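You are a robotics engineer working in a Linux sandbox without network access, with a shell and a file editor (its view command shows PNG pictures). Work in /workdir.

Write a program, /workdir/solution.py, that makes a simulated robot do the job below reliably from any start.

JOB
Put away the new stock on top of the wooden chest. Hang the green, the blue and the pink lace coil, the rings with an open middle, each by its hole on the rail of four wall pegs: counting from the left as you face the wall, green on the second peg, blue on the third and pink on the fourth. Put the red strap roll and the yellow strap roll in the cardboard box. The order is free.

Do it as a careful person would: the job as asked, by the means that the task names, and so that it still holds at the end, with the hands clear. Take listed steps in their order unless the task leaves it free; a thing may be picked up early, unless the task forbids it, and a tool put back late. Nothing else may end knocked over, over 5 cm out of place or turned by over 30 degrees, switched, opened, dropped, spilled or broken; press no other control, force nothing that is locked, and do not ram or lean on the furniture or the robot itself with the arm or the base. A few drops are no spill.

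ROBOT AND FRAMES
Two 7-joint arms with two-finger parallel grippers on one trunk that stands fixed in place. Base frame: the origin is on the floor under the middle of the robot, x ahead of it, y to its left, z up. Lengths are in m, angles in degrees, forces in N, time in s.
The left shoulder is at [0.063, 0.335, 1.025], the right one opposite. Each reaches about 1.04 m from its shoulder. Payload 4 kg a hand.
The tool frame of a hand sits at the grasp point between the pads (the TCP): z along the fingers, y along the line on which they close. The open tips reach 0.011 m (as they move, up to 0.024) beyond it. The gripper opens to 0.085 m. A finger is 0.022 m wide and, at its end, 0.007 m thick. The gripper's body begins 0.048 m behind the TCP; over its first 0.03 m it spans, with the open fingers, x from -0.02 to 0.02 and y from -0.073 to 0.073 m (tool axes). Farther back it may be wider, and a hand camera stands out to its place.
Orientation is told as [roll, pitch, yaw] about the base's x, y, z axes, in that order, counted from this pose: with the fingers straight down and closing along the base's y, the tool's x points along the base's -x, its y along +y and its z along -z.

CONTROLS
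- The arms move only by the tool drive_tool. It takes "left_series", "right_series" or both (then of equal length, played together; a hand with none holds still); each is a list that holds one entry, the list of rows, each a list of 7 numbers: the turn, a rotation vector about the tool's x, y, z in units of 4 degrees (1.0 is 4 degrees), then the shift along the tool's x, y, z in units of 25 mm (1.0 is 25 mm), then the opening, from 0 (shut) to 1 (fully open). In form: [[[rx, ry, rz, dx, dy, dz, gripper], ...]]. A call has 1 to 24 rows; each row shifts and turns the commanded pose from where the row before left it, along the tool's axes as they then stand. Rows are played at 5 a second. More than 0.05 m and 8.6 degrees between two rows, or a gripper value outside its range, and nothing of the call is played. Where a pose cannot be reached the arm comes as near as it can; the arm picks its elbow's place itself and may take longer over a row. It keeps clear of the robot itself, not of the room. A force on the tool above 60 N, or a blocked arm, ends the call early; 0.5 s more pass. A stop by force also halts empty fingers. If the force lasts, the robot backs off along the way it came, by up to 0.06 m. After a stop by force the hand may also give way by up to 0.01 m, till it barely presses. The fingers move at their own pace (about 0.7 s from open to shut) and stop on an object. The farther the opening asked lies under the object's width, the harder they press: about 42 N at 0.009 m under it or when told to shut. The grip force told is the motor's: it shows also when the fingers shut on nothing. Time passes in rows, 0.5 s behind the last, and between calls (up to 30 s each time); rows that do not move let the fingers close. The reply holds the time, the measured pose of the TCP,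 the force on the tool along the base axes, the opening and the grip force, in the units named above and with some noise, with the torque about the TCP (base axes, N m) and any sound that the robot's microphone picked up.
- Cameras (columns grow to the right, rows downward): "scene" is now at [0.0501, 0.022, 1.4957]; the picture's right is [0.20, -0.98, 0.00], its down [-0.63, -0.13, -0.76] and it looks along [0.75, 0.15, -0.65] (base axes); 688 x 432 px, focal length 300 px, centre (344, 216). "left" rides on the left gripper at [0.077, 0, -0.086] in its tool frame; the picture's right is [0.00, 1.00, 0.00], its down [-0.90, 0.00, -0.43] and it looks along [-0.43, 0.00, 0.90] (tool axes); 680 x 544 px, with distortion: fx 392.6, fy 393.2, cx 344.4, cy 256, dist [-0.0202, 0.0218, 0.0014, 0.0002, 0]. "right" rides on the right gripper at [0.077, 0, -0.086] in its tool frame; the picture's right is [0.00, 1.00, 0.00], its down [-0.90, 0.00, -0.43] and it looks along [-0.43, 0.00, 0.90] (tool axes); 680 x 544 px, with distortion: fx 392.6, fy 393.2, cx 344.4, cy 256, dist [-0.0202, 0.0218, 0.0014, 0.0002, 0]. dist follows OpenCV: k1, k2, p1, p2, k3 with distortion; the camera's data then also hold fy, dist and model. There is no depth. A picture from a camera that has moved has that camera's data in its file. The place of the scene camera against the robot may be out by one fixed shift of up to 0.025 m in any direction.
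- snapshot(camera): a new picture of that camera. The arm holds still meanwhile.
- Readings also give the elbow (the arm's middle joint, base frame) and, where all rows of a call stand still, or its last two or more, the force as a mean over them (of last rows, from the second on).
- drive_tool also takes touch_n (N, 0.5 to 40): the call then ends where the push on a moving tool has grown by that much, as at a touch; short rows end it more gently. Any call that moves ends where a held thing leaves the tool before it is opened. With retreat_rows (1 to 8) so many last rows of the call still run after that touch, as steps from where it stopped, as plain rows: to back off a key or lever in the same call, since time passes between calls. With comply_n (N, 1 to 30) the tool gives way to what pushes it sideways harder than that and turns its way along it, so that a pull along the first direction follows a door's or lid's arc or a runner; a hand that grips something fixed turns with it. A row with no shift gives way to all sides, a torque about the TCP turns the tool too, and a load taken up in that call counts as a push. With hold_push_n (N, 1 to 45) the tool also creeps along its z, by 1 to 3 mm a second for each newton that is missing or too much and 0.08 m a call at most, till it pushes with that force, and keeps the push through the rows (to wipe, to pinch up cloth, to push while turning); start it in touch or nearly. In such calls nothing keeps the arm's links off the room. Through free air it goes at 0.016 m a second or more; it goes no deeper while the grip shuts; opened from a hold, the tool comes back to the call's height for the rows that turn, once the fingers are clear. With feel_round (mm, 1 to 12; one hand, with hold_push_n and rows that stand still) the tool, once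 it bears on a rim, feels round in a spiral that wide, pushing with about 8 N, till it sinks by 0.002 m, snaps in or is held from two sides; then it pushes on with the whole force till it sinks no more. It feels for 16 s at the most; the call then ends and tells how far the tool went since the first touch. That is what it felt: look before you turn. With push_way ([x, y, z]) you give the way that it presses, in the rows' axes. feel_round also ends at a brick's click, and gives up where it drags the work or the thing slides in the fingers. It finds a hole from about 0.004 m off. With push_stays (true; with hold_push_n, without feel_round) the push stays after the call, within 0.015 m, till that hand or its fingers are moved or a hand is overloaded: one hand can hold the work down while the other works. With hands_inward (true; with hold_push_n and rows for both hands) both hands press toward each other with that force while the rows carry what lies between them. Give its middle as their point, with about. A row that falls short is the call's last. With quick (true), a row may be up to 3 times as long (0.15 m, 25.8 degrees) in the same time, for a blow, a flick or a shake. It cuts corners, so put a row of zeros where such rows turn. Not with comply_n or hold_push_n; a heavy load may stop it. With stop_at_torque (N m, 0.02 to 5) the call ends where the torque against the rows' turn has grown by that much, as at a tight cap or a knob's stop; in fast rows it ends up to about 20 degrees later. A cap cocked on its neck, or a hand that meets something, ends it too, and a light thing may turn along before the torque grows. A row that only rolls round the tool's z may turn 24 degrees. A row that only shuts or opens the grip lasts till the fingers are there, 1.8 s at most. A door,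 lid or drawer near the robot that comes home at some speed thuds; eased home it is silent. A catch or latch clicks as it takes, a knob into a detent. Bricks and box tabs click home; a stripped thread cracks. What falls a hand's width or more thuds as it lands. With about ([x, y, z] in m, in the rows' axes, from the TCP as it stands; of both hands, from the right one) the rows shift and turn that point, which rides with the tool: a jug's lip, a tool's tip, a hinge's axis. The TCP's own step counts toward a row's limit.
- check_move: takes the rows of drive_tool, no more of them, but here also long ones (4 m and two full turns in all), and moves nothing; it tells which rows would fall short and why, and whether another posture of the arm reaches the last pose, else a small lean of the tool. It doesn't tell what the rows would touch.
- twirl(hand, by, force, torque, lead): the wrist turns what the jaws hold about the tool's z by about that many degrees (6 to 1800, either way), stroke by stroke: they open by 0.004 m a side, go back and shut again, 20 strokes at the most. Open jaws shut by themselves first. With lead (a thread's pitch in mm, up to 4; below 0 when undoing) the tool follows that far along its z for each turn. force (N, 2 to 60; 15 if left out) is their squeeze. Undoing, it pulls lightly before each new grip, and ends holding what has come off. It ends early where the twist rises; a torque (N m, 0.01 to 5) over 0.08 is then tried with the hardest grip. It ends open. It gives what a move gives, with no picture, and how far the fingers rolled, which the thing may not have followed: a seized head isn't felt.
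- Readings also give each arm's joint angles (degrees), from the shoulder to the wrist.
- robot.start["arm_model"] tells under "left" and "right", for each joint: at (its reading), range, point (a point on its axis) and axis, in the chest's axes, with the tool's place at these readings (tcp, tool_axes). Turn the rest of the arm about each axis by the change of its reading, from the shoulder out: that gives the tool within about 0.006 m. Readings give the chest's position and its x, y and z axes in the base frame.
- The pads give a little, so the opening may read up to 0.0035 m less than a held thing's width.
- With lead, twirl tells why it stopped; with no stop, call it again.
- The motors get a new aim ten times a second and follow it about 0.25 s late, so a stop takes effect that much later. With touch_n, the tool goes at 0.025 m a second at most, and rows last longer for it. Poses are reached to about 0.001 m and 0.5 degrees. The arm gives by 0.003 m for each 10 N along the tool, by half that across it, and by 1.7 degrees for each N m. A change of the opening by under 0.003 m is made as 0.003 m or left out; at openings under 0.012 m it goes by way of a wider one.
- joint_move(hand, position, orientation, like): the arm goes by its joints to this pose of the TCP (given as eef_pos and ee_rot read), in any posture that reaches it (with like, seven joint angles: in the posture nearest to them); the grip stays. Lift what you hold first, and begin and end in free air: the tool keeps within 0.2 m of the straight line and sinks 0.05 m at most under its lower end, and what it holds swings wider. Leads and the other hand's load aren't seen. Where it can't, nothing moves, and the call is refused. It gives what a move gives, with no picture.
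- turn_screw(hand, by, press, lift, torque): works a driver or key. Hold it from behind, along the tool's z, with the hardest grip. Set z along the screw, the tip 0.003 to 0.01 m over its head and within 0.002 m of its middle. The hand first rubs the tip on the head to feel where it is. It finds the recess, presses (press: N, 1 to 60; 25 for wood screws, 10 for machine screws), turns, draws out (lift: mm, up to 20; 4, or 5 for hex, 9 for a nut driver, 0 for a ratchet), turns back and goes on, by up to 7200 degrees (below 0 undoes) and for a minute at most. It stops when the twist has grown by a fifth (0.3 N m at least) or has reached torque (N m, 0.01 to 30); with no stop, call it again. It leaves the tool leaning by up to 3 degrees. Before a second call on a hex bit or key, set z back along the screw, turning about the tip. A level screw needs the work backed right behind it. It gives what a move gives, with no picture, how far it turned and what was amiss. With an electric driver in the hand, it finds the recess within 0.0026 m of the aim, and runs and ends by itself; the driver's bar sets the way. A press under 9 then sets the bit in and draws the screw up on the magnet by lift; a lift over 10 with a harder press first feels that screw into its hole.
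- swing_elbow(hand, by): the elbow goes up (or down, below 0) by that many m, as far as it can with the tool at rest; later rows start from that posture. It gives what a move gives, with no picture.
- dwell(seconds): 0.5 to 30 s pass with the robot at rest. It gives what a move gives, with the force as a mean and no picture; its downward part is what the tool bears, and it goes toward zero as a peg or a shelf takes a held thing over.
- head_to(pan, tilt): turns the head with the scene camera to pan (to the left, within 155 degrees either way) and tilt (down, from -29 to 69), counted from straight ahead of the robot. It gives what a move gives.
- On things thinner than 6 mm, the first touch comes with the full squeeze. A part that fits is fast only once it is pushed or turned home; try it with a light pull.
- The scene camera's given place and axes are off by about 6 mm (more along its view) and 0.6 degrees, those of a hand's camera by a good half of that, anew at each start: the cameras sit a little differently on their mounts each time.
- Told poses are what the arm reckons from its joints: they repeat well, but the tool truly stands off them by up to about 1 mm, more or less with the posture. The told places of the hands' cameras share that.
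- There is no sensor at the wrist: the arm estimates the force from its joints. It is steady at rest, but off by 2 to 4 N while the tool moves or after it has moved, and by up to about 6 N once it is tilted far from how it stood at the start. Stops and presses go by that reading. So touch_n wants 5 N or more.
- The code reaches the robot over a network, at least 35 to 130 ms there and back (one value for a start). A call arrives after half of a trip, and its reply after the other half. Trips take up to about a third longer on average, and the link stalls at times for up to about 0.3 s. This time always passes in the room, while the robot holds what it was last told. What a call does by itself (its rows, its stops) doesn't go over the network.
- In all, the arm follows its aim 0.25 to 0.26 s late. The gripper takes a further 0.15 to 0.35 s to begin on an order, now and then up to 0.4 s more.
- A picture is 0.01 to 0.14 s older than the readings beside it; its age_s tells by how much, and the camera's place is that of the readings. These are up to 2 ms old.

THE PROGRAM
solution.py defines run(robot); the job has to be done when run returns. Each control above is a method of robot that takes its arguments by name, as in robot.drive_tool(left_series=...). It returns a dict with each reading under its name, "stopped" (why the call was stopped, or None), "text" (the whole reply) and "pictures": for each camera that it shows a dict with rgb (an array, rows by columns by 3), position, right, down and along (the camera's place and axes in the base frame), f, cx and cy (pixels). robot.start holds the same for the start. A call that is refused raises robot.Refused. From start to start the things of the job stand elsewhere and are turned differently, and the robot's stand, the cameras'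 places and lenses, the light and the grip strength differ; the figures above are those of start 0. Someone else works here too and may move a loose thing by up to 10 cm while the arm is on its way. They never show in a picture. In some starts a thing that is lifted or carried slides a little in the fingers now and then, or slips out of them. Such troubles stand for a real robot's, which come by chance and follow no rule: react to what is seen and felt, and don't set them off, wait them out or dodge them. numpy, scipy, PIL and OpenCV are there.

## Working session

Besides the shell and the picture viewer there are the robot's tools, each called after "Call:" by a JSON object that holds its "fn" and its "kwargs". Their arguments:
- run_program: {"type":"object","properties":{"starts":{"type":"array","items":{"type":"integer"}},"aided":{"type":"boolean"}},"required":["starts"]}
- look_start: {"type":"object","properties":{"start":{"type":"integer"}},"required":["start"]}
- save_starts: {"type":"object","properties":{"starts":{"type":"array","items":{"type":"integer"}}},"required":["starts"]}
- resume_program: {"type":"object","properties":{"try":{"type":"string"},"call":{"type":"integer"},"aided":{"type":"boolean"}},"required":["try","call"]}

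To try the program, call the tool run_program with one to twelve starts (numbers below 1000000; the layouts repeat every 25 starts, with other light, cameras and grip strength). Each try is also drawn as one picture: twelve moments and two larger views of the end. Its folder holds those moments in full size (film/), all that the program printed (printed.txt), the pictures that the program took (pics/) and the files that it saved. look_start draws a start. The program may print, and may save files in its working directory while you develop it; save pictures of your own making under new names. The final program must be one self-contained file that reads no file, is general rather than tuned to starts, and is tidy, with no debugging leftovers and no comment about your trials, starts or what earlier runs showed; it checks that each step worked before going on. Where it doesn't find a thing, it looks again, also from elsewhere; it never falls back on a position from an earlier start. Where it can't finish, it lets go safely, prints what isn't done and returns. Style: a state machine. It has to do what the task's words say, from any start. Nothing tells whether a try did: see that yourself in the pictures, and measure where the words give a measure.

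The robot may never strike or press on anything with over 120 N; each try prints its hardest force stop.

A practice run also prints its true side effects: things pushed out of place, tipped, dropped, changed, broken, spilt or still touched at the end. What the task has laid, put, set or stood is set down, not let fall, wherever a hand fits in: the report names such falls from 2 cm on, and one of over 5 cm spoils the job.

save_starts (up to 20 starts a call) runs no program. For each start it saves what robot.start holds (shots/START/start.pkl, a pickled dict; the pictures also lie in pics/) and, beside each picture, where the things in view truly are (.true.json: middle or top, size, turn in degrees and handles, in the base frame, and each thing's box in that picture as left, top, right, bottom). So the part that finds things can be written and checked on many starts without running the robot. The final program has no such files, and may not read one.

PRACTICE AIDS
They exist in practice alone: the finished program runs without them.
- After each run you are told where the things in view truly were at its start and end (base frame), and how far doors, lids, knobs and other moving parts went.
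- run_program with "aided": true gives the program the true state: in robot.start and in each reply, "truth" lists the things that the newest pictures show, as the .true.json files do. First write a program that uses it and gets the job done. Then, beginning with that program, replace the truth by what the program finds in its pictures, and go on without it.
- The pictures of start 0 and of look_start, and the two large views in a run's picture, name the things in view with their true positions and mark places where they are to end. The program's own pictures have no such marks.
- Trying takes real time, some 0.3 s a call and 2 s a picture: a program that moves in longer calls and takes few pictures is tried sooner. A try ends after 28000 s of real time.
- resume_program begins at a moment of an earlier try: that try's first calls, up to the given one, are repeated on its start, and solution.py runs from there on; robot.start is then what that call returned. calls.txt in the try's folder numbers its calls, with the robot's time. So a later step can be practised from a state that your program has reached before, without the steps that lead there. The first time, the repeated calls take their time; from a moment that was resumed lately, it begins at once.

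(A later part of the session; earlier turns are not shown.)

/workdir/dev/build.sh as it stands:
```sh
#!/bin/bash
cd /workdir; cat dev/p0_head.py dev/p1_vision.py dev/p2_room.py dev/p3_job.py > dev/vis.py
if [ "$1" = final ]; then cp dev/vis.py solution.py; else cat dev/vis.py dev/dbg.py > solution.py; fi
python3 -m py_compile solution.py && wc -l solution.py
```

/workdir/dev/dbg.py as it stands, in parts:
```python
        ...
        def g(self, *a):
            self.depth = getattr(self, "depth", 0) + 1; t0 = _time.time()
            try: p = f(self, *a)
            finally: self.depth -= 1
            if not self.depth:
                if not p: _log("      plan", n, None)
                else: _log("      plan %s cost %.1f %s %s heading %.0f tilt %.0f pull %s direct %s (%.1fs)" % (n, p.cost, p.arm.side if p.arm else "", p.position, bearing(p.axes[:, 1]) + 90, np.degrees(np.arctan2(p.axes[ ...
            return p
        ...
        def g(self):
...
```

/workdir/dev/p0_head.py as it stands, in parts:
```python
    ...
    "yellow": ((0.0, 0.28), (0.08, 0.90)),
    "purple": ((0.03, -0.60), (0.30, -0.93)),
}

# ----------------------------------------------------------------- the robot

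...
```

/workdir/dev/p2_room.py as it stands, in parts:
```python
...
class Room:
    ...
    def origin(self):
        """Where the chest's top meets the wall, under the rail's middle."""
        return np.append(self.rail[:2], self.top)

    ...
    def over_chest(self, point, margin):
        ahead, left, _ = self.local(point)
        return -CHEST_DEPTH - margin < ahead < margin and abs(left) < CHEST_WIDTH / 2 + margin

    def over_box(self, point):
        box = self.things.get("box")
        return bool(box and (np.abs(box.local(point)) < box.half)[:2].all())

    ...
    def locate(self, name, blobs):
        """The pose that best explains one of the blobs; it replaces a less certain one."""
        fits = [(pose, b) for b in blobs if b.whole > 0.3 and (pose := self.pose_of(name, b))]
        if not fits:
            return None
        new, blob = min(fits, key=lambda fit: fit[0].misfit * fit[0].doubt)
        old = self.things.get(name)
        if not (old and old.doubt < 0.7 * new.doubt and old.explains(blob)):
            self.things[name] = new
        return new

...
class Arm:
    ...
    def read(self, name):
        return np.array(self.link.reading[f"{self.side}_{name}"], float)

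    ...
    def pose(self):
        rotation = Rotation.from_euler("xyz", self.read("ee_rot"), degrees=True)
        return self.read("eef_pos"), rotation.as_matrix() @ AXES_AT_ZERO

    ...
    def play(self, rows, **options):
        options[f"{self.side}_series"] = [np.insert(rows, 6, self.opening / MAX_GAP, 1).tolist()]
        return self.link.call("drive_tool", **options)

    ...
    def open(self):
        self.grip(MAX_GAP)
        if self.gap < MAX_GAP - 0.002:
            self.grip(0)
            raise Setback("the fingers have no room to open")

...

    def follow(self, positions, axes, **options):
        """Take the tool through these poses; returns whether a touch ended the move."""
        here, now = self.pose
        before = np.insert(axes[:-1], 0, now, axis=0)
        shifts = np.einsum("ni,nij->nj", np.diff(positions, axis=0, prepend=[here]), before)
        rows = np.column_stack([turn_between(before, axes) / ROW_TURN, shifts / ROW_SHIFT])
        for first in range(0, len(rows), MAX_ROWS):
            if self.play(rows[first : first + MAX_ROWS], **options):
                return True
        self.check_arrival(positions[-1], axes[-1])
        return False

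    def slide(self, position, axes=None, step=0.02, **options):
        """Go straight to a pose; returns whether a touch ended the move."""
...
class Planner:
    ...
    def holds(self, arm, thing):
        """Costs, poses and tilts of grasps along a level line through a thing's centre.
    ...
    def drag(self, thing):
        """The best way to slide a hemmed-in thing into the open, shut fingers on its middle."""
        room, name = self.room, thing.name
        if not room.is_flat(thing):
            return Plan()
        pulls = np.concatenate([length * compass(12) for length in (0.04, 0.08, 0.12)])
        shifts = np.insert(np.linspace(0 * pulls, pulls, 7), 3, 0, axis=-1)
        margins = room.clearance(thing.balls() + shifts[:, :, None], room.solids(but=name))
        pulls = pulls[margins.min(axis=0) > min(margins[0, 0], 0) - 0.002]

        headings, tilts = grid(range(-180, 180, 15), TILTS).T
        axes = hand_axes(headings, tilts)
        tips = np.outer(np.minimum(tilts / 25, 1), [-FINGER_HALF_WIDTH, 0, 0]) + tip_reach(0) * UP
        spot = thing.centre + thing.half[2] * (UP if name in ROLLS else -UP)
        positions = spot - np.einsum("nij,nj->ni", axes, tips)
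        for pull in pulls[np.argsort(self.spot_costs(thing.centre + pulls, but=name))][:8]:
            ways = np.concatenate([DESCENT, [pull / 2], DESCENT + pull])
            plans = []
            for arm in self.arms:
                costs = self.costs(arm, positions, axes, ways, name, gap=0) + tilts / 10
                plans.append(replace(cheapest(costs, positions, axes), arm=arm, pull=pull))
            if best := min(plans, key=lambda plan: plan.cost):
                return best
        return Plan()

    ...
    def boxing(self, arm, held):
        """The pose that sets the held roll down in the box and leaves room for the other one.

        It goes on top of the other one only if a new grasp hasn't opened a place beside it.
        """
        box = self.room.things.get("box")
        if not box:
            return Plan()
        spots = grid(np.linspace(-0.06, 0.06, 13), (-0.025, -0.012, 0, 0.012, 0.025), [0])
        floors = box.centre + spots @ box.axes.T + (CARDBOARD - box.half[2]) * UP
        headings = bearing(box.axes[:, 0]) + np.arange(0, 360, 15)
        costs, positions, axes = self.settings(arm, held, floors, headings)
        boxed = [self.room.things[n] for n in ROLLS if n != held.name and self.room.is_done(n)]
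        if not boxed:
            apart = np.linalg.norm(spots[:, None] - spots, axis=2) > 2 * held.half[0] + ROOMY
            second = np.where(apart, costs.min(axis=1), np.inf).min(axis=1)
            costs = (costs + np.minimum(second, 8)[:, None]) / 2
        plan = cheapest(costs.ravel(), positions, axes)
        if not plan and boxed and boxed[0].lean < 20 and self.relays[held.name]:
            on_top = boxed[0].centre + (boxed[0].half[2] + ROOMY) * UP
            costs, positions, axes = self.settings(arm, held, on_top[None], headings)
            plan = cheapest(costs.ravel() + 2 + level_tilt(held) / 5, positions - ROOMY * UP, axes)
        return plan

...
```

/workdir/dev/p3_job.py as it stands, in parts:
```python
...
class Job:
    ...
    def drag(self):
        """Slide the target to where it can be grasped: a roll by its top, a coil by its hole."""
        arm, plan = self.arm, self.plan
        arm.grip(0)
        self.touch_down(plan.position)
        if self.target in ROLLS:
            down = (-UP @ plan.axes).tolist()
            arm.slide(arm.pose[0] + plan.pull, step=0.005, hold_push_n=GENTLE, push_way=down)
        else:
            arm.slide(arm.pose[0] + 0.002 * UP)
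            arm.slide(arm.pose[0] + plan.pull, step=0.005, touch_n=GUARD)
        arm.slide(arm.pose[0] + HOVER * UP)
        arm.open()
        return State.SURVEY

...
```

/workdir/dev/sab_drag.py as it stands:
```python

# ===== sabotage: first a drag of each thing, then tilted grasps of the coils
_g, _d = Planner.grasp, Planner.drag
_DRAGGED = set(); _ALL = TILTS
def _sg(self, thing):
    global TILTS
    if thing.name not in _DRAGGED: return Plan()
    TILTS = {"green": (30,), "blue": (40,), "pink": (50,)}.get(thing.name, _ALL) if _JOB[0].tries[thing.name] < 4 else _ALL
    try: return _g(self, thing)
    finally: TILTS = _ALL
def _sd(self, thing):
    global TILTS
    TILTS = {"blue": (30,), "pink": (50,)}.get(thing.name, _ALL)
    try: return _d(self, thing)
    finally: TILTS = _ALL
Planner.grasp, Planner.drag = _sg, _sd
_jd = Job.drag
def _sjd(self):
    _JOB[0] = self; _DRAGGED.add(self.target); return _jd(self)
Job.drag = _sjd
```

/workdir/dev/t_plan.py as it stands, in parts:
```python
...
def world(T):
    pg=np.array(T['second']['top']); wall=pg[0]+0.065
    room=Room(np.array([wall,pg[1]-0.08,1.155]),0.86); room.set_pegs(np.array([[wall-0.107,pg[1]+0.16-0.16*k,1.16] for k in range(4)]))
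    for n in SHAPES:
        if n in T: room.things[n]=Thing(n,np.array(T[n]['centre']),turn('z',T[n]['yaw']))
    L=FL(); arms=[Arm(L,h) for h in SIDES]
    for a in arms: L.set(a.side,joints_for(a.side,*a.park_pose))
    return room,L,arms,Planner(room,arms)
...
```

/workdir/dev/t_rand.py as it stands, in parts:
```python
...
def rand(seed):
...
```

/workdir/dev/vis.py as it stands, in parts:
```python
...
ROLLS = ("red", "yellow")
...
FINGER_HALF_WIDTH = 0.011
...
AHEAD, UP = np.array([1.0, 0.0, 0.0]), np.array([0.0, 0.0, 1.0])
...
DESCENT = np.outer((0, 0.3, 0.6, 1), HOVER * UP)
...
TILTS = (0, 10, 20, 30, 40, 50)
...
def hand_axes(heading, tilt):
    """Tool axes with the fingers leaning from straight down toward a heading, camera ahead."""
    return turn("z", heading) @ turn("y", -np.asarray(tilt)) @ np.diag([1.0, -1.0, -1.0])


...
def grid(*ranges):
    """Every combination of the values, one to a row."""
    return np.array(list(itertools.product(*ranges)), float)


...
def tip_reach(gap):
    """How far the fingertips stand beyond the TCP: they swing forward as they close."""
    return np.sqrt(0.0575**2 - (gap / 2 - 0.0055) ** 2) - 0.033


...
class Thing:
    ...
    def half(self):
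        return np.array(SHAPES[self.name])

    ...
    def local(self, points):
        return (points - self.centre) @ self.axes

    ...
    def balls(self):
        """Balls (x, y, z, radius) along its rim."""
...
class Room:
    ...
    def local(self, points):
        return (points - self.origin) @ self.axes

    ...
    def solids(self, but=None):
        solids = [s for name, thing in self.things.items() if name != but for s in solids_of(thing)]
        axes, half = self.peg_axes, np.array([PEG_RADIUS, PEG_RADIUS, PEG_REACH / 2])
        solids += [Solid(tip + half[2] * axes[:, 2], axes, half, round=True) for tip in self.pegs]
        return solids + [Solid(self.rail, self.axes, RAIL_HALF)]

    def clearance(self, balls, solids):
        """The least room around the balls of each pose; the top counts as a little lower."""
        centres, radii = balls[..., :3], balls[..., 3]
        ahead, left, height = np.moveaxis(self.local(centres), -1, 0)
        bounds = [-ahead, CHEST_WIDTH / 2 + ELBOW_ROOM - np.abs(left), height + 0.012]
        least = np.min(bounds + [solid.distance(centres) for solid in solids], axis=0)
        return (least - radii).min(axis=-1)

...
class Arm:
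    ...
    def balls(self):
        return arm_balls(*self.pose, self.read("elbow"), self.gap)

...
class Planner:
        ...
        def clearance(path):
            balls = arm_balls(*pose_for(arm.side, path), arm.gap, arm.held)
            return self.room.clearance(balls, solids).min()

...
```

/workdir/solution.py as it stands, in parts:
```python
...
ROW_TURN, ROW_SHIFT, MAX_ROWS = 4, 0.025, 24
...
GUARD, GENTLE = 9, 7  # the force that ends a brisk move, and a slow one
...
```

View /tmp/m.png

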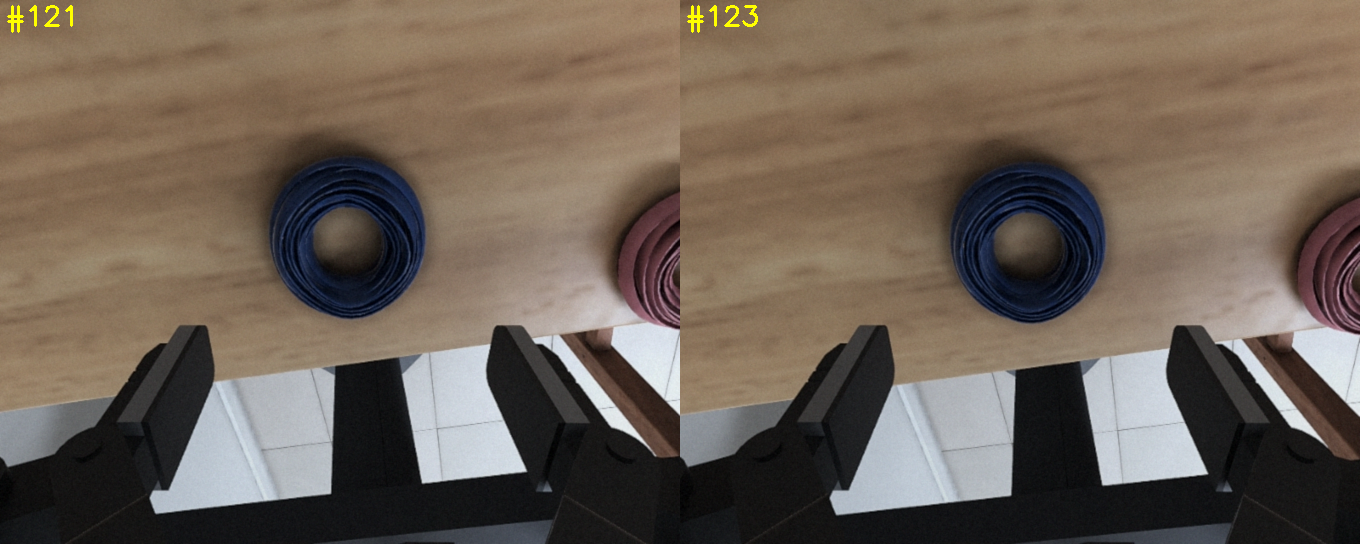

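```bash
cd /workdir; python3 - <<'EOF'
def sub(path, old, new):
    s = open(path).read()
    assert s.count(old) == 1, (path, old, s.count(old))
    open(path, "w").write(s.replace(old, new))
sub("dev/p0_head.py",
'''    "purple": ((0.03, -0.60), (0.30, -0.93)),
}
''',
'''    "purple": ((0.03, -0.60), (0.30, -0.93)),
}
LOOK_ALIKE = {"red": "pink", "pink": "red"}  # in a sheen or in shade
''')
sub("dev/p2_room.py",
'''        if not fits:
            return None
        new, blob''',
'''        if alike := self.things.get(LOOK_ALIKE.get(name)):
            fits = [fit for fit in fits if np.linalg.norm(fit[0].centre - alike.centre) > 0.015]
        if not fits:
            return None
        new, blob''')
sub("dev/p2_room.py",
'''            second = np.where(apart, costs.min(axis=1), np.inf).min(axis=1)
            costs = (costs + np.minimum(second, 8)[:, None]) / 2
''',
'''            same_grasp = np.where(apart, costs.min(axis=1), np.inf).min(axis=1)
            other_grasp = 16 - 25 * apart.mean(axis=1)  # the more spots are left, the likelier
            costs = (costs + np.minimum(same_grasp, other_grasp)[:, None]) / 2
''')
EOF
dev/build.sh; cd dev; python3 t_obs.py 030_start64 119 123 red pink blue; cd ..
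export OMP_NUM_THREADS=1 OPENBLAS_NUM_THREADS=1
timeout 540 python3 dev/t_rand.py new 0 130 > /tmp/a.txt 2>&1 & timeout 540 python3 dev/t_rand.py new 130 260 > /tmp/b.txt 2>&1; wait
cat /tmp/a.txt /tmp/b.txt > /tmp/new.txt; f=/tmp/new.txt; wc -l < $f; grep -c NOGRASP $f; grep -c NOPLACE $f; grep -c NOROUTE $f; grep -c RELAY $f; echo loops; grep -E "RELAY[^|]*RELAY" $f | cut -c1-260;  echo stacks; grep -E "  5\] |  5\]\[" $f | cut -c1-200; grep -E "^(5|32|33|100|246) " $f | cut -c1-200
```

```text
1723 solution.py
#119 scene SURVEY green 1.8s
#121 right AIM blue 1.0s
    blue [ 0.629 -0.054  0.87 ] yaw 173 lean 0 mf 0.4 dbt 3.2 ('[0.628, -0.053, 0.871]', '173', '0')
#123 right AIM blue 0.9s
    blue [ 0.629 -0.054  0.87 ] yaw 173 lean 0 mf 0.3 dbt 3.1 ('[0.628, -0.053, 0.871]', '173', '0')
259
3
0
0
75
loops
stacks
100 2s red: L c16.4 h-20 t50 >c11.2 h8 t50 @[ 20   0 -13] | yel: R c15.5 h20 t30 >RELAY c2.1 h30 t30 L c17.4 h35 t50 >c12.2 h-7 t50 @[20  0  5] | gre: L c2.6 h10 t0 >c1.1 h0 t82 | blu: R c5.0 h95 t10 
246 3s red: R c12.7 h10 t40 >c9.0 h27 t40 @[-10   0 -13] | yel: R c14.7 h15 t20 >RELAY c1.9 h15 t20 L c10.9 h-35 t20 >c6.1 h-18 t20 @[-10   0   5] | gre: L c2.9 h15 t0 >c1.4 h0 t82 | blu: R c4.2 h50 t
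5 3s red: L c9.2 h-5 t20 >c6.6 h-4 t20 @[-60   0 -13] | yel: L c8.4 h-25 t40 >[via1]c4.5 h-49 t40 @[ 20 -12 -13] | gre: L c2.9 h50 t0 >c1.1 h0 t82 | blu: L c4.2 h-35 t0 >c2.4 h0 t82 | pin: R c2.4 h-10
32 3s red: L c9.0 h-25 t40 >[via1]c5.1 h-30 t40 @[-60  25 -13] | yel: L c8.8 h-30 t40 >c3.2 h-30 t40 @[ 20  12 -13] | gre: L c3.5 h-90 t0 >c1.4 h0 t82 | blu: R c3.4 h-50 t0 >c1.3 h0 t82 | pin: R c2.3 
33 4s red: L c9.2 h-30 t40 >c5.1 h-36 t40 @[-60  25 -13] | yel: R c14.4 h0 t20 >RELAY c2.1 h0 t20 L c4.5 h-20 t30 >c1.0 h-51 t30 @[ 20   0 -13] | gre: L c3.5 h-85 t0 >c1.4 h0 t82 | blu: R c3.6 h90 t0 
100 2s red: L c16.4 h-20 t50 >c11.2 h8 t50 @[ 20   0 -13] | yel: R c15.5 h20 t30 >RELAY c2.1 h30 t30 L c17.4 h35 t50 >c12.2 h-7 t50 @[20  0  5] | gre: L c2.6 h10 t0 >c1.1 h0 t82 | blu: R c5.0 h95 t10 
246 3s red: R c12.7 h10 t40 >c9.0 h27 t40 @[-10   0 -13] | yel: R c14.7 h15 t20 >RELAY c1.9 h15 t20 L c10.9 h-35 t20 >c6.1 h-18 t20 @[-10   0   5] | gre: L c2.9 h15 t0 >c1.4 h0 t82 | blu: R c4.2 h50 t
```

```bash
cd /workdir; cat > dev/t_171.py <<'EOF'
import sys; sys.path.insert(0,'/workdir/dev')
from t_rand import *
T=rand(171); room,L,arms,P=world(T); t=room.things['red']
print('gap',room.clearance(t.balls(),room.solids(but='red')), room.things['box'].local(t.centre))
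headings, tilts = grid(range(-180, 180, 15), (0,10,20,30,35,40,45,50,55,60)).T
axes = hand_axes(headings, tilts)
tips = np.outer(np.minimum(tilts / 25, 1), [-FINGER_HALF_WIDTH, 0, 0]) + tip_reach(0) * UP
for off in ([0,0,0],[0,-0.02,0],[0.02,0,0],[0.015,-0.015,0]):
  positions = t.centre+t.half[2]*UP+off - np.einsum("nij,nj->ni", axes, tips)
  for arm in arms:
    for ways,nm in ((DESCENT[:1],'at'),(DESCENT,'desc')):
        c=P.costs(arm,positions,axes,ways,'red',gap=0); i=np.argsort(c)[:4]
        print(off,arm.side,nm,[(headings[k],tilts[k],round(c[k],1)) for k in i if np.isfinite(c[k])])
EOF
python3 dev/t_171.py | sed 's/np.float64//g'
```

```text
gap 0.01081359723209767 [ 0.058  0.123 -0.016]
[0, 0, 0] left at [((-15.0), (40.0), (0.1)), ((0.0), (40.0), (1.1)), ((-15.0), (45.0), (2.0)), ((-30.0), (40.0), (2.0))]
[0, 0, 0] left desc [((0.0), (45.0), (4.4)), ((-15.0), (45.0), (5.3)), ((-30.0), (45.0), (6.1))]
[0, 0, 0] right at []
[0, 0, 0] right desc []
[0, -0.02, 0] left at [((-15.0), (40.0), (0.0)), ((0.0), (40.0), (0.2)), ((-15.0), (45.0), (0.3)), ((-30.0), (40.0), (0.9))]
[0, -0.02, 0] left desc [((0.0), (45.0), (1.3)), ((-15.0), (45.0), (1.5)), ((-15.0), (50.0), (2.8)), ((0.0), (50.0), (4.6))]
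[0, -0.02, 0] right at []
[0, -0.02, 0] right desc []
[0.02, 0, 0] left at [((-15.0), (45.0), (0.0)), ((0.0), (45.0), (0.1)), ((-15.0), (50.0), (0.1)), ((0.0), (50.0), (0.4))]
[0.02, 0, 0] left desc [((0.0), (50.0), (0.4)), ((-30.0), (50.0), (0.6)), ((-15.0), (50.0), (1.4)), ((-15.0), (55.0), (3.2))]
[0.02, 0, 0] right at []
[0.02, 0, 0] right desc []
[0.015, -0.015, 0] left at [((-15.0), (45.0), (0.0)), ((0.0), (45.0), (0.1)), ((-15.0), (50.0), (0.2)), ((-30.0), (45.0), (0.2))]
[0.015, -0.015, 0] left desc [((-15.0), (50.0), (0.3)), ((0.0), (45.0), (0.6)), ((-30.0), (50.0), (2.4)), ((0.0), (50.0), (3.1))]
[0.015, -0.015, 0] right at []
[0.015, -0.015, 0] right desc []
```

```bash
cd /workdir; python3 - <<'EOF'
def sub(path, old, new):
    s = open(path).read()
    assert s.count(old) == 1, (path, old, s.count(old))
    open(path, "w").write(s.replace(old, new))
sub("dev/p2_room.py",
'''        headings, tilts = grid(range(-180, 180, 15), TILTS).T
''',
'''        headings, tilts = grid(range(-180, 180, 15), range(0, 60, 5)).T
''')
EOF
dev/build.sh
cat > dev/t_hard.py <<'EOF'
import sys; sys.path.insert(0,'/workdir/dev')
from t_rand import *
# each stock thing moved by up to 10 cm; can it be grasped or dragged free?
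res=Counter()
for s in range(int(sys.argv[1]),int(sys.argv[2])):
    T=rand(s); g=np.random.default_rng(s+7); room,L,arms,P=world(T)
    for n in ROLLS:
        t=room.things[n]; c0=t.centre.copy()
        for _ in range(50):
            a=g.uniform(0,6.283); t.centre=c0+g.uniform(0.04,0.1)*np.array([np.cos(a),np.sin(a),0])
            if room.clearance(t.balls(),room.solids(but=n))>0.003 and not room.over_box(t.centre) and room.over_chest(t.centre,-0.04): break
        else: t.centre=c0
        c1=t.centre.copy(); r='NODRAG'
        for k in range(4):
            if any(np.isfinite(P.holds(a,t)[0]).any() for a in arms): r='grasp after %d'%k; break
            d=P.drag(t)
            if not d: break
            t.centre=t.centre+d.pull
        res[r]+=1
        if r=='NODRAG': print(s,n,k,c1,'wall',room.origin[0],'box',room.things['box'].centre,round(T['box']['yaw']%180),'gap %.3f'%room.clearance(t.balls(),room.solids(but=n)),flush=True)
        t.centre=c0
print(res)
EOF
export OMP_NUM_THREADS=1 OPENBLAS_NUM_THREADS=1
timeout 560 python3 dev/t_hard.py 0 500 > /tmp/a.txt 2>&1 & timeout 560 python3 dev/t_hard.py 500 1000 > /tmp/b.txt 2>&1; wait; cat /tmp/a.txt /tmp/b.txt
```

```text
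1723 solution.py
Counter({'grasp after 0': 998, 'grasp after 1': 2})
Counter({'grasp after 0': 992, 'grasp after 1': 6, 'grasp after 2': 2})
```

Call:
{"fn": "run_program", "kwargs": {"starts": [64,89,135,160,128,136], "aided": true}}

```text
start 64: the program ran to its end; ended at 377 s after 162 calls; force stops 0; side effects: none; picture: runs/031_start64/film.png
truly, at the start (base frame, m): lace coil middle [0.628, -0.053, 0.871], turned -7.0 degrees; third coil peg top [0.935, -0.12, 1.162], turned -90.0 degrees; lace coil middle [0.629, 0.071, 0.871], turned -93.0 degrees; second coil peg top [0.935, 0.04, 1.162], turned -90.0 degrees; lace coil middle [0.588, -0.223, 0.871], turned -144.0 degrees; fourth coil peg top [0.935, -0.28, 1.162], turned -90.0 degrees; wide strap roll middle [0.956, 0.033, 0.869], turned -45.0 degrees; order box middle [0.86, 0.195, 0.885], turned 8.0 degrees; wide strap roll middle [0.957, -0.252, 0.869], turned -103.0 degrees
truly, at the end (base frame, m): lace coil middle [0.935, -0.119, 1.143], turned 87.0 degrees; third coil peg top [0.935, -0.12, 1.162], turned -90.0 degrees; lace coil middle [0.934, 0.04, 1.142], turned 21.0 degrees; second coil peg top [0.935, 0.04, 1.162], turned -90.0 degrees; lace coil middle [0.943, -0.281, 1.143], turned 122.0 degrees; fourth coil peg top [0.935, -0.28, 1.162], turned -90.0 degrees; wide strap roll middle [0.913, 0.185, 0.873], turned -79.0 degrees; order box middle [0.86, 0.195, 0.885], turned 8.0 degrees; wide strap roll middle [0.835, 0.177, 0.873], turned -141.0 degrees; small spray bottle middle [0.1, -0.6, 0.872], turned 0.0 degrees
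truly, parts that move: top stock chest drawer slides from 0 (shut) to 343 (open) mm: 0 at the start, 0 to 0 on the way, 0 at the end; second stock chest drawer slides from 0 (shut) to 343 (open) mm: 0 at the start, 0 to 0 on the way, 0 at the end; bench power switch turns from -14 (shut) to 14 (open) degrees: -14 at the start, -14 to -14 on the way, -14 at the end

start 89: the program ran to its end; ended at 370 s after 163 calls; force stops 0; side effects: none; picture: runs/031_start89/film.png
truly, at the start (base frame, m): lace coil middle [0.628, -0.053, 0.871], turned -7.0 degrees; third coil peg top [0.935, -0.12, 1.162], turned -90.0 degrees; lace coil middle [0.629, 0.071, 0.871], turned -93.0 degrees; second coil peg top [0.935, 0.04, 1.162], turned -90.0 degrees; lace coil middle [0.588, -0.223, 0.871], turned -144.0 degrees; fourth coil peg top [0.935, -0.28, 1.162], turned -90.0 degrees; wide strap roll middle [0.956, 0.033, 0.869], turned -45.0 degrees; order box middle [0.86, 0.195, 0.885], turned 8.0 degrees; wide strap roll middle [0.957, -0.252, 0.869], turned -103.0 degrees
truly, at the end (base frame, m): lace coil middle [0.932, -0.119, 1.143], turned 88.0 degrees; third coil peg top [0.935, -0.12, 1.162], turned -90.0 degrees; lace coil middle [0.934, 0.04, 1.142], turned 17.0 degrees; second coil peg top [0.935, 0.04, 1.162], turned -90.0 degrees; lace coil middle [0.935, -0.281, 1.144], turned 23.0 degrees; fourth coil peg top [0.935, -0.28, 1.162], turned -90.0 degrees; wide strap roll middle [0.831, 0.18, 0.873], turned -1.0 degrees; order box middle [0.86, 0.195, 0.885], turned 8.0 degrees; wide strap roll middle [0.912, 0.191, 0.873], turned -149.0 degrees; small spray bottle middle [0.1, -0.6, 0.872], turned 0.0 degrees
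truly, parts that move: top stock chest drawer slides from 0 (shut) to 343 (open) mm: 0 at the start, 0 to 0 on the way, 0 at the end; second stock chest drawer slides from 0 (shut) to 343 (open) mm: 0 at the start, 0 to 0 on the way, 0 at the end; bench power switch turns from -14 (shut) to 14 (open) degrees: -14 at the start, -14 to -14 on the way, -14 at the end

start 135: the program ran to its end; ended at 285 s after 122 calls; force stops 0; side effects: none; picture: runs/031_start135/film.png
truly, at the start (base frame, m): lace coil middle [0.605, -0.054, 0.871], turned -171.0 degrees; third coil peg top [0.935, -0.07, 1.162], turned -90.0 degrees; lace coil middle [0.638, 0.195, 0.871], turned -160.0 degrees; second coil peg top [0.935, 0.09, 1.162], turned -90.0 degrees; lace coil middle [0.619, -0.191, 0.871], turned -34.0 degrees; fourth coil peg top [0.935, -0.23, 1.162], turned -90.0 degrees; wide strap roll middle [0.677, 0.336, 0.869], turned -77.0 degrees; order box middle [0.863, 0.306, 0.885], turned -8.0 degrees; wide strap roll middle [0.814, -0.012, 0.869], turned -98.0 degrees
truly, at the end (base frame, m): lace coil middle [0.933, -0.07, 1.145], turned -25.0 degrees; third coil peg top [0.935, -0.07, 1.162], turned -90.0 degrees; lace coil middle [0.934, 0.09, 1.145], turned 15.0 degrees; second coil peg top [0.935, 0.09, 1.162], turned -90.0 degrees; lace coil middle [0.934, -0.23, 1.143], turned 28.0 degrees; fourth coil peg top [0.935, -0.23, 1.162], turned -90.0 degrees; wide strap roll middle [0.805, 0.315, 0.873], turned -85.0 degrees; order box middle [0.863, 0.306, 0.885], turned -8.0 degrees; wide strap roll middle [0.885, 0.315, 0.873], turned -60.0 degrees; small spray bottle middle [0.1, -0.55, 0.872], turned 0.0 degrees
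truly, parts that move: top stock chest drawer slides from 0 (shut) to 343 (open) mm: 0 at the start, 0 to 0 on the way, 0 at the end; second stock chest drawer slides from 0 (shut) to 343 (open) mm: 0 at the start, 0 to 0 on the way, 0 at the end

start 160: the program ran to its end; ended at 304 s after 136 calls; force stops 0; side effects: none; picture: runs/031_start160/film.png
truly, at the start (base frame, m): lace coil middle [0.605, -0.054, 0.871], turned -171.0 degrees; third coil peg top [0.935, -0.07, 1.162], turned -90.0 degrees; lace coil middle [0.638, 0.195, 0.871], turned -160.0 degrees; second coil peg top [0.935, 0.09, 1.162], turned -90.0 degrees; lace coil middle [0.619, -0.191, 0.871], turned -34.0 degrees; fourth coil peg top [0.935, -0.23, 1.162], turned -90.0 degrees; wide strap roll middle [0.677, 0.336, 0.869], turned -77.0 degrees; order box middle [0.863, 0.306, 0.885], turned -8.0 degrees; wide strap roll middle [0.814, -0.012, 0.869], turned -98.0 degrees
truly, at the end (base frame, m): lace coil middle [0.93, -0.07, 1.146], turned -47.0 degrees; third coil peg top [0.935, -0.07, 1.162], turned -90.0 degrees; lace coil middle [0.928, 0.09, 1.146], turned 48.0 degrees; second coil peg top [0.935, 0.09, 1.162], turned -90.0 degrees; lace coil middle [0.932, -0.23, 1.143], turned 25.0 degrees; fourth coil peg top [0.935, -0.23, 1.162], turned -90.0 degrees; wide strap roll middle [0.805, 0.313, 0.873], turned -86.0 degrees; order box middle [0.863, 0.306, 0.885], turned -8.0 degrees; wide strap roll middle [0.886, 0.315, 0.873], turned -58.0 degrees
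truly, parts that move: top stock chest drawer slides from 0 (shut) to 343 (open) mm: 0 at the start, 0 to 0 on the way, 0 at the end; second stock chest drawer slides from 0 (shut) to 343 (open) mm: 0 at the start, 0 to 0 on the way, 0 at the end
GRASP: stopped in row 4 (left hand): the held thing left the tool; the commanded pose is now the measured one

start 128: the program ran to its end; ended at 319 s after 140 calls; force stops 0; side effects: none; picture: runs/031_start128/film.png
truly, at the start (base frame, m): lace coil middle [0.626, 0.009, 0.871], turned -75.0 degrees; third coil peg top [0.935, -0.07, 1.162], turned -90.0 degrees; lace coil middle [0.643, 0.137, 0.871], turned 178.0 degrees; second coil peg top [0.935, 0.09, 1.162], turned -90.0 degrees; lace coil middle [0.629, -0.107, 0.871], turned 90.0 degrees; fourth coil peg top [0.935, -0.23, 1.162], turned -90.0 degrees; wide strap roll middle [0.824, 0.2, 0.869], turned 24.0 degrees; order box middle [0.84, 0.347, 0.885], turned 0.0 degrees; wide strap roll middle [0.915, -0.175, 0.869], turned 146.0 degrees
truly, at the end (base frame, m): lace coil middle [0.93, -0.072, 1.146], turned -83.0 degrees; third coil peg top [0.935, -0.07, 1.162], turned -90.0 degrees; lace coil middle [0.933, 0.09, 1.145], turned 31.0 degrees; second coil peg top [0.935, 0.09, 1.162], turned -90.0 degrees; lace coil middle [0.929, -0.23, 1.144], turned 14.0 degrees; fourth coil peg top [0.935, -0.23, 1.162], turned -90.0 degrees; wide strap roll middle [0.8, 0.356, 0.873], turned 19.0 degrees; order box middle [0.84, 0.347, 0.885], turned 0.0 degrees; wide strap roll middle [0.881, 0.335, 0.873], turned 150.0 degrees; small spray bottle middle [0.1, -0.55, 0.872], turned 0.0 degrees; burnisher switch middle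 [0.235, -0.642, 0.789], turned to -14.0 degrees (shut -14.0, open 14.0)
truly, parts that move: top stock chest drawer slides from 0 (shut) to 343 (open) mm: 0 at the start, 0 to 0 on the way, 0 at the end; second stock chest drawer slides from 0 (shut) to 343 (open) mm: 0 at the start, 0 to 0 on the way, 0 at the end; burnisher switch turns from -14 (shut) to 14 (open) degrees: -14 at the start, -14 to -14 on the way, -14 at the end

start 136: the program ran to its end; ended at 353 s after 155 calls; force stops 0; side effects: none; picture: runs/031_start136/film.png
truly, at the start (base frame, m): lace coil middle [0.571, -0.01, 0.871], turned 102.0 degrees; third coil peg top [0.885, -0.07, 1.162], turned -90.0 degrees; lace coil middle [0.549, 0.182, 0.871], turned 110.0 degrees; second coil peg top [0.885, 0.09, 1.162], turned -90.0 degrees; lace coil middle [0.537, -0.185, 0.871], turned 88.0 degrees; fourth coil peg top [0.885, -0.23, 1.162], turned -90.0 degrees; wide strap roll middle [0.866, 0.029, 0.869], turned 4.0 degrees; order box middle [0.806, 0.327, 0.885], turned -155.0 degrees; wide strap roll middle [0.87, -0.098, 0.869], turned 145.0 degrees
truly, at the end (base frame, m): lace coil middle [0.887, -0.069, 1.143], turned 173.0 degrees; third coil peg top [0.885, -0.07, 1.162], turned -90.0 degrees; lace coil middle [0.88, 0.09, 1.146], turned 130.0 degrees; second coil peg top [0.885, 0.09, 1.162], turned -90.0 degrees; lace coil middle [0.889, -0.23, 1.143], turned 130.0 degrees; fourth coil peg top [0.885, -0.23, 1.162], turned -90.0 degrees; wide strap roll middle [0.778, 0.342, 0.873], turned 94.0 degrees; order box middle [0.806, 0.327, 0.885], turned -155.0 degrees; wide strap roll middle [0.867, 0.342, 0.873], turned 170.0 degrees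; small spray bottle middle [0.05, -0.55, 0.872], turned 0.0 degrees
truly, parts that move: top stock chest drawer slides from 0 (shut) to 343 (open) mm: 0 at the start, 0 to 0 on the way, 0 at the end; second stock chest drawer slides from 0 (shut) to 343 (open) mm: 0 at the start, 0 to 0 on the way, 0 at the end
GRASP: stopped in row 5 (right hand): the held thing left the tool; the commanded pose is now the measured one
```

```bash
cd /workdir; dev/build.sh; cat dev/sab_drag.py >> solution.py
```

```text
1723 solution.py
```

Call:
{"fn": "run_program", "kwargs": {"starts": [37,40,89], "aided": true}}

```text
start 37: the program ran to its end; ended at 496 s after 218 calls; force stops 0; side effects: none; picture: runs/032_start37/film.png
truly, at the start (base frame, m): lace coil middle [0.554, 0.015, 0.871], turned 150.0 degrees; third coil peg top [0.885, -0.07, 1.162], turned -90.0 degrees; lace coil middle [0.544, 0.148, 0.871], turned 128.0 degrees; second coil peg top [0.885, 0.09, 1.162], turned -90.0 degrees; lace coil middle [0.591, -0.105, 0.871], turned 153.0 degrees; wide strap roll middle [0.7, 0.168, 0.869], turned 56.0 degrees; order box middle [0.759, 0.351, 0.885], turned -179.0 degrees; wide strap roll middle [0.8, 0.001, 0.869], turned 127.0 degrees
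truly, at the end (base frame, m): lace coil middle [0.881, -0.07, 1.145], turned -75.0 degrees; third coil peg top [0.885, -0.07, 1.162], turned -90.0 degrees; lace coil middle [0.879, 0.089, 1.143], turned 8.0 degrees; second coil peg top [0.885, 0.09, 1.162], turned -90.0 degrees; lace coil middle [0.884, -0.231, 1.144], turned 6.0 degrees; fourth coil peg top [0.885, -0.23, 1.162], turned -90.0 degrees; wide strap roll middle [0.73, 0.334, 0.873], turned 17.0 degrees; order box middle [0.759, 0.351, 0.885], turned -179.0 degrees; wide strap roll middle [0.809, 0.364, 0.873], turned 179.0 degrees
truly, parts that move: top stock chest drawer slides from 0 (shut) to 343 (open) mm: 0 at the start, 0 to 0 on the way, 0 at the end; second stock chest drawer slides from 0 (shut) to 343 (open) mm: 0 at the start, 0 to 0 on the way, 0 at the end
HANG: stopped in row 5 (left hand): the held thing left the tool; the commanded pose is now the measured one

start 40: the program ran to its end; ended at 458 s after 201 calls; force stops 0; side effects: none; picture: runs/032_start40/film.png
truly, at the start (base frame, m): lace coil middle [0.514, -0.022, 0.871], turned -22.0 degrees; third coil peg top [0.835, -0.07, 1.162], turned -90.0 degrees; lace coil middle [0.52, 0.121, 0.871], turned 11.0 degrees; second coil peg top [0.835, 0.09, 1.162], turned -90.0 degrees; lace coil middle [0.5, -0.251, 0.871], turned 175.0 degrees; fourth coil peg top [0.835, -0.23, 1.162], turned -90.0 degrees; wide strap roll middle [0.816, 0.029, 0.869], turned -69.0 degrees; order box middle [0.734, 0.288, 0.885], turned -139.0 degrees; wide strap roll middle [0.655, -0.052, 0.869], turned -160.0 degrees
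truly, at the end (base frame, m): lace coil middle [0.839, -0.069, 1.142], turned 88.0 degrees; third coil peg top [0.835, -0.07, 1.162], turned -90.0 degrees; lace coil middle [0.83, 0.09, 1.143], turned 7.0 degrees; second coil peg top [0.835, 0.09, 1.162], turned -90.0 degrees; lace coil middle [0.84, -0.23, 1.143], turned 24.0 degrees; fourth coil peg top [0.835, -0.23, 1.162], turned -90.0 degrees; wide strap roll middle [0.713, 0.249, 0.873], turned -143.0 degrees; order box middle [0.734, 0.288, 0.885], turned -139.0 degrees; wide strap roll middle [0.78, 0.31, 0.873], turned -151.0 degrees; narrow strap roll middle [0.668, -0.21, 0.866], turned 78.0 degrees
truly, parts that move: top stock chest drawer slides from 0 (shut) to 343 (open) mm: 0 at the start, 0 to 0 on the way, 0 at the end; second stock chest drawer slides from 0 (shut) to 343 (open) mm: 0 at the start, 0 to 0 on the way, 0 at the end
DRAG: something was felt under the hand, but at another height

start 89: the program ran to its end; ended at 502 s after 219 calls; force stops 0; side effects: none; picture: runs/032_start89/film.png
truly, at the start (base frame, m): lace coil middle [0.628, -0.053, 0.871], turned -7.0 degrees; third coil peg top [0.935, -0.12, 1.162], turned -90.0 degrees; lace coil middle [0.629, 0.071, 0.871], turned -93.0 degrees; second coil peg top [0.935, 0.04, 1.162], turned -90.0 degrees; lace coil middle [0.588, -0.223, 0.871], turned -144.0 degrees; fourth coil peg top [0.935, -0.28, 1.162], turned -90.0 degrees; wide strap roll middle [0.956, 0.033, 0.869], turned -45.0 degrees; order box middle [0.86, 0.195, 0.885], turned 8.0 degrees; wide strap roll middle [0.957, -0.252, 0.869], turned -103.0 degrees
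truly, at the end (base frame, m): lace coil middle [0.938, -0.119, 1.142], turned 116.0 degrees; third coil peg top [0.935, -0.12, 1.162], turned -90.0 degrees; lace coil middle [0.933, 0.038, 1.146], turned -80.0 degrees; second coil peg top [0.935, 0.04, 1.162], turned -90.0 degrees; lace coil middle [0.954, -0.281, 1.141], turned -5.0 degrees; fourth coil peg top [0.935, -0.28, 1.162], turned -90.0 degrees; wide strap roll middle [0.915, 0.193, 0.873], turned -61.0 degrees; order box middle [0.86, 0.195, 0.885], turned 8.0 degrees; wide strap roll middle [0.832, 0.179, 0.873], turned -84.0 degrees; small spray bottle trigger middle [0.069, -0.6, 0.94], turned to -0.0 degrees (shut 0.0, open 20.0); small spray bottle middle [0.1, -0.6, 0.872], turned 0.0 degrees
truly, parts that move: top stock chest drawer slides from 0 (shut) to 343 (open) mm: 0 at the start, 0 to 0 on the way, 0 at the end; second stock chest drawer slides from 0 (shut) to 343 (open) mm: 0 at the start, 0 to 0 on the way, 0 at the end; bench power switch turns from -14 (shut) to 14 (open) degrees: -14 at the start, -14 to -14 on the way, -14 at the end; small spray bottle trigger turns from 0 (shut) to 20 (open) degrees: -0 at the start, -0 to -0 on the way, -0 at the end
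DRAG: the left arm fell short
DRAG: the right arm fell short
```

```bash
cd /workdir; grep -B9 -A4 "SETBACK DRAG" runs/032_start89/log.txt | grep -v "seen \(green\|blue\|pink\|box\|purple\)" | cut -c1-220; echo; grep -B12 -A12 "SETBACK DRAG" runs/032_start40/log.txt | cut -c1-200
```

```text
      seen red [0.9564 0.0337 0.8687] yaw 180 lean 0 mf 0.3 dbt 3.4 *  | true [0.956, 0.033, 0.869] yaw 135 tilt 0 err [ 0.4  0.7 -0.3]
== DRAG red call 33
  #34 78.4 drive l p [0.9453, 0.0352, 0.9812] rpy [0.3, 50.1, 165.2] q [19, 65, -2, 28, 8, 36, -8] F [1.7, 1.0, -0.8] gap 0.0 
  #35 82.0 drive l p [0.9446, 0.0368, 0.9096] rpy [0.3, 50.1, 165.2] q [19, 67, 0, 35, 8, 26, -9] F [0.1, 1.7, -1.4] gap 0.0 
  #36 86.9 drive l p [0.9463, 0.0362, 0.8999] rpy [0.3, 50.7, 165.2] q [19, 68, 0, 36, 8, 24, -10] F [-0.6, 0.9, -1.6] gap 0.0 stopped in row 22 (left hand): the force on the tool changed by as much as was asked; the com
  #37 89.8 drive l p [0.9458, 0.036, 0.9] rpy [0.8, 50.5, 165.6] q [19, 68, 0, 36, 8, 24, -10] F [0.0, 0.8, -1.2] gap 0.0 stopped in row 12 (left hand): the force on the tool changed by as much as was asked; the commande
  #38 95.2 drive l p [0.8487, -0.0216, 0.8999] rpy [0.4, 51.2, 165.4] q [33, 57, 13, 63, 7, 10, -23] F [4.1, 1.6, 7.6] gap 0.0 
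  #39 95.9 drive l p [0.8444, -0.0239, 0.8999] rpy [0.5, 51.1, 165.4] q [33, 57, 13, 63, 7, 9, -23] F [1.7, 1.4, 6.3] gap 0.0 
  #40 97.3 drive l p [0.8425, -0.0237, 0.9681] rpy [0.1, 49.9, 165.2] q [32, 52, 10, 59, 7, 20, -20] F [0.2, 0.3, -2.8] gap 0.0 
!! SETBACK DRAG the left arm fell short
== RECOVER red call 40
  #41 99.5 drive l p [0.8428, -0.0236, 0.9686] rpy [0.1, 50.0, 165.2] q [32, 52, 10, 59, 7, 20, -20] F [-0.3, 0.2, -2.6] gap 0.0851 
== SURVEY red call 41
  #42 104.1 drive l p [0.3297, 0.332, 1.0977] rpy [0.3, 10.1, 179.9] q [12, -13, 9, 109, 2, 74, -2] F [0.7, 0.1, -1.4] gap 0.0851 
--
      seen yellow [ 0.9576 -0.25    0.8684] yaw 180 lean 0 mf 0.3 dbt 3.4 *  | true [0.957, -0.252, 0.869] yaw 77 tilt 0 err [ 0.6  2.  -0.6]
== DRAG yellow call 69
  #70 163.8 drive r p [0.9486, -0.2471, 0.9831] rpy [0.0, 45.0, 164.9] q [10, 63, -3, 27, 28, 49, -37] F [-3.4, 0.4, -1.8] gap 0.0 
  #71 167.5 drive r p [0.9488, -0.2474, 0.9106] rpy [0.0, 44.9, 164.9] q [11, 66, 0, 36, 30, 40, -43] F [-2.2, -0.2, -1.0] gap 0.0 
  #72 172.2 drive r p [0.9494, -0.2471, 0.9018] rpy [-0.3, 45.6, 164.7] q [11, 66, 0, 37, 30, 37, -44] F [-2.0, 0.2, -1.4] gap 0.0 stopped in row 20 (right hand): the force on the tool changed by as much as was asked; th
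  #73 174.8 drive r p [0.9492, -0.2468, 0.9014] rpy [-0.4, 45.2, 164.7] q [11, 66, 0, 37, 30, 38, -44] F [-0.7, 1.0, -1.4] gap 0.0 stopped in row 10 (right hand): the force on the tool changed by as much as was asked; th
  #74 180.2 drive r p [0.8928, -0.147, 0.9013] rpy [-0.6, 46.1, 164.7] q [24, 61, 9, 50, 32, 35, -59] F [0.5, -1.1, 7.2] gap 0.0 
  #75 180.9 drive r p [0.8912, -0.1457, 0.9013] rpy [-0.4, 46.2, 164.6] q [24, 61, 9, 50, 32, 35, -59] F [-1.0, -2.1, 7.7] gap 0.0 
  #76 183.1 drive r p [0.8899, -0.1428, 0.9695] rpy [-0.1, 45.2, 165.3] q [23, 57, 5, 44, 30, 44, -51] F [-1.3, 1.3, -2.3] gap 0.0 
!! SETBACK DRAG the right arm fell short
== RECOVER yellow call 76
  #77 185.2 drive r p [0.8899, -0.143, 0.9697] rpy [0.0, 45.2, 165.4] q [23, 57, 5, 44, 30, 44, -51] F [-1.5, 1.1, -1.6] gap 0.0851 
== SURVEY yellow call 77
  #78 189.8 drive r p [0.3297, -0.3276, 1.1009] rpy [-0.1, 10.0, 179.7] q [-1, -13, -1, 108, 0, 74, 0] F [0.3, 0.7, -0.1] gap 0.0851 

      seen box [0.7356 0.286  0.8844] yaw 41 lean 0 mf 0.3 dbt 9.0 *  | true [0.734, 0.288, 0.885] yaw 41 tilt 0 err [ 1.6 -2.  -0.6]
      seen red [0.8156 0.028  0.869 ] yaw 0 lean 0 mf 0.3 dbt 3.3 *  | true [0.816, 0.029, 0.869] yaw 111 tilt 0 err [-0.4 -1.   0. ]
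      plan drag cost 3.3 right [0.8134 0.0267 0.9045] heading 30 tilt 30 pull [-0.0693  0.04    0.    ] direct True (0.1s)
  #34 78.0 drive r p [0.8136, 0.0263, 0.9851] rpy [-0.2, 30.2, -149.9] q [22, 60, -6, 26, 3, 63, 5] F [0.9, 0.3, 0.2] gap 0.0851 
  #35 snapshot {'camera': 'right'}
      seen red [0.8157 0.028  0.8691] yaw 180 lean 0 mf 0.3 dbt 3.3 *  | true [0.816, 0.029, 0.869] yaw 111 tilt 0 err [-0.3 -1.   0.1]
== DRAG red call 35
  #36 81.1 drive r p [0.8138, 0.0261, 0.9844] rpy [-0.2, 30.1, -149.9] q [22, 60, -6, 26, 3, 63, 5] F [1.2, 0.0, 0.5] gap 0.0 
  #37 84.7 drive r p [0.8136, 0.026, 0.9135] rpy [-0.2, 30.1, -149.9] q [22, 61, -6, 37, 3, 51, 5] F [0.6, 0.1, 2.8] gap 0.0 
  #38 90.1 drive r p [0.8138, 0.027, 0.8888] rpy [-0.2, 30.1, -149.9] q [22, 62, -6, 39, 3, 48, 4] F [-1.2, -0.9, 2.7] gap 0.0 
  #39 93.0 drive r p [0.8133, 0.0266, 0.8863] rpy [-0.1, 30.4, -149.9] q [22, 62, -6, 40, 3, 46, 4] F [-1.6, 0.4, 2.7] gap 0.0 stopped in row 10 (right hand): the force on the tool changed by as much 
  #40 95.3 drive r p [0.8133, 0.0266, 0.8863] rpy [-0.1, 30.4, -149.9] q [22, 62, -6, 40, 3, 47, 4] F [-0.7, -0.9, 3.0] gap 0.0 stopped in row 7 (right hand): the force on the tool changed by as much 
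!! SETBACK DRAG something was felt under the hand, but at another height
== RECOVER red call 40
  #41 96.7 drive r p [0.814, 0.0262, 0.959] rpy [-0.1, 30.4, -149.9] q [22, 60, -6, 31, 3, 58, 5] F [-1.0, -0.5, 1.4] gap 0.0 
  #42 98.8 drive r p [0.8141, 0.0266, 0.9596] rpy [-0.1, 30.4, -149.9] q [22, 60, -6, 31, 3, 58, 5] F [-1.8, -1.9, 1.4] gap 0.0851 
== SURVEY red call 42
  #43 100.2 drive r p [0.734, 0.0259, 0.959] rpy [0.2, 30.2, -149.8] q [24, 46, -5, 59, 4, 43, 0] F [0.0, -0.7, 1.3] gap 0.0851 
  #44 104.3 drive r p [0.33, -0.3293, 1.0993] rpy [-0.3, 9.9, 179.9] q [5, -13, 4, 108, 0, 74, -1] F [-1.6, 0.8, 2.6] gap 0.0851 
  #45 snapshot {'camera': 'scene'}
      seen box [0.7356 0.286  0.8844] yaw 41 lean 0 mf 0.3 dbt 9.0 (kept)  | true [0.734, 0.288, 0.885] yaw 41 tilt 0 err [ 1.6 -2.  -0.6]
      seen red [ 0.7531 -0.0053  0.8687] yaw 180 lean 0 mf 0.6 dbt 14.2 *  | true [0.745, -0.006, 0.869] yaw 111 tilt 0 err [ 8.1  0.7 -0.3]
      seen yellow [ 0.6553 -0.0557  0.8686] yaw 0 lean 0 mf 0.4 dbt 6.5 (kept)  | true [0.655, -0.052, 0.869] yaw 20 tilt 0 err [ 0.3 -3.7 -0.4]
      seen green [0.5214 0.1206 0.8708] yaw 15 lean 0 mf 0.6 dbt 8.3 (kept)  | true [0.52, 0.121, 0.871] yaw 11 tilt 0 err [ 1.4 -0.4 -0.2]
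      seen blue [ 0.5154 -0.0251  0.87  ] yaw 154 lean 0 mf 0.5 dbt 4.6 (kept)  | true [0.514, -0.022, 0.871] yaw 158 tilt 0 err [ 1.4 -3.1 -1. ]
```

```bash
cd /workdir; python3 - <<'EOF'
def sub(path, old, new):
    s = open(path).read()
    assert s.count(old) == 1, (path, old, s.count(old))
    open(path, "w").write(s.replace(old, new))
sub("dev/p2_room.py",
'''    def follow(self, positions, axes, **options):
''',
'''    def ease(self, height):
        """Raise the aim to end a push; the tool itself rises by less."""
        self.play([[0, 0, 0, *(height * UP @ self.pose[1] / ROW_SHIFT)]])

    def follow(self, positions, axes, **options):
''')
sub("dev/p3_job.py",
'''hold_push_n=GENTLE, push_way=down)
        else:
            arm.slide(arm.pose[0] + 0.002 * UP)
''',
'''hold_push_n=GENTLE, push_way=down)
            arm.ease(0.02)
        else:
            arm.ease(0.002)
''')
EOF
dev/build.sh; cat dev/sab_drag.py >> solution.py
```

```text
1728 solution.py
```

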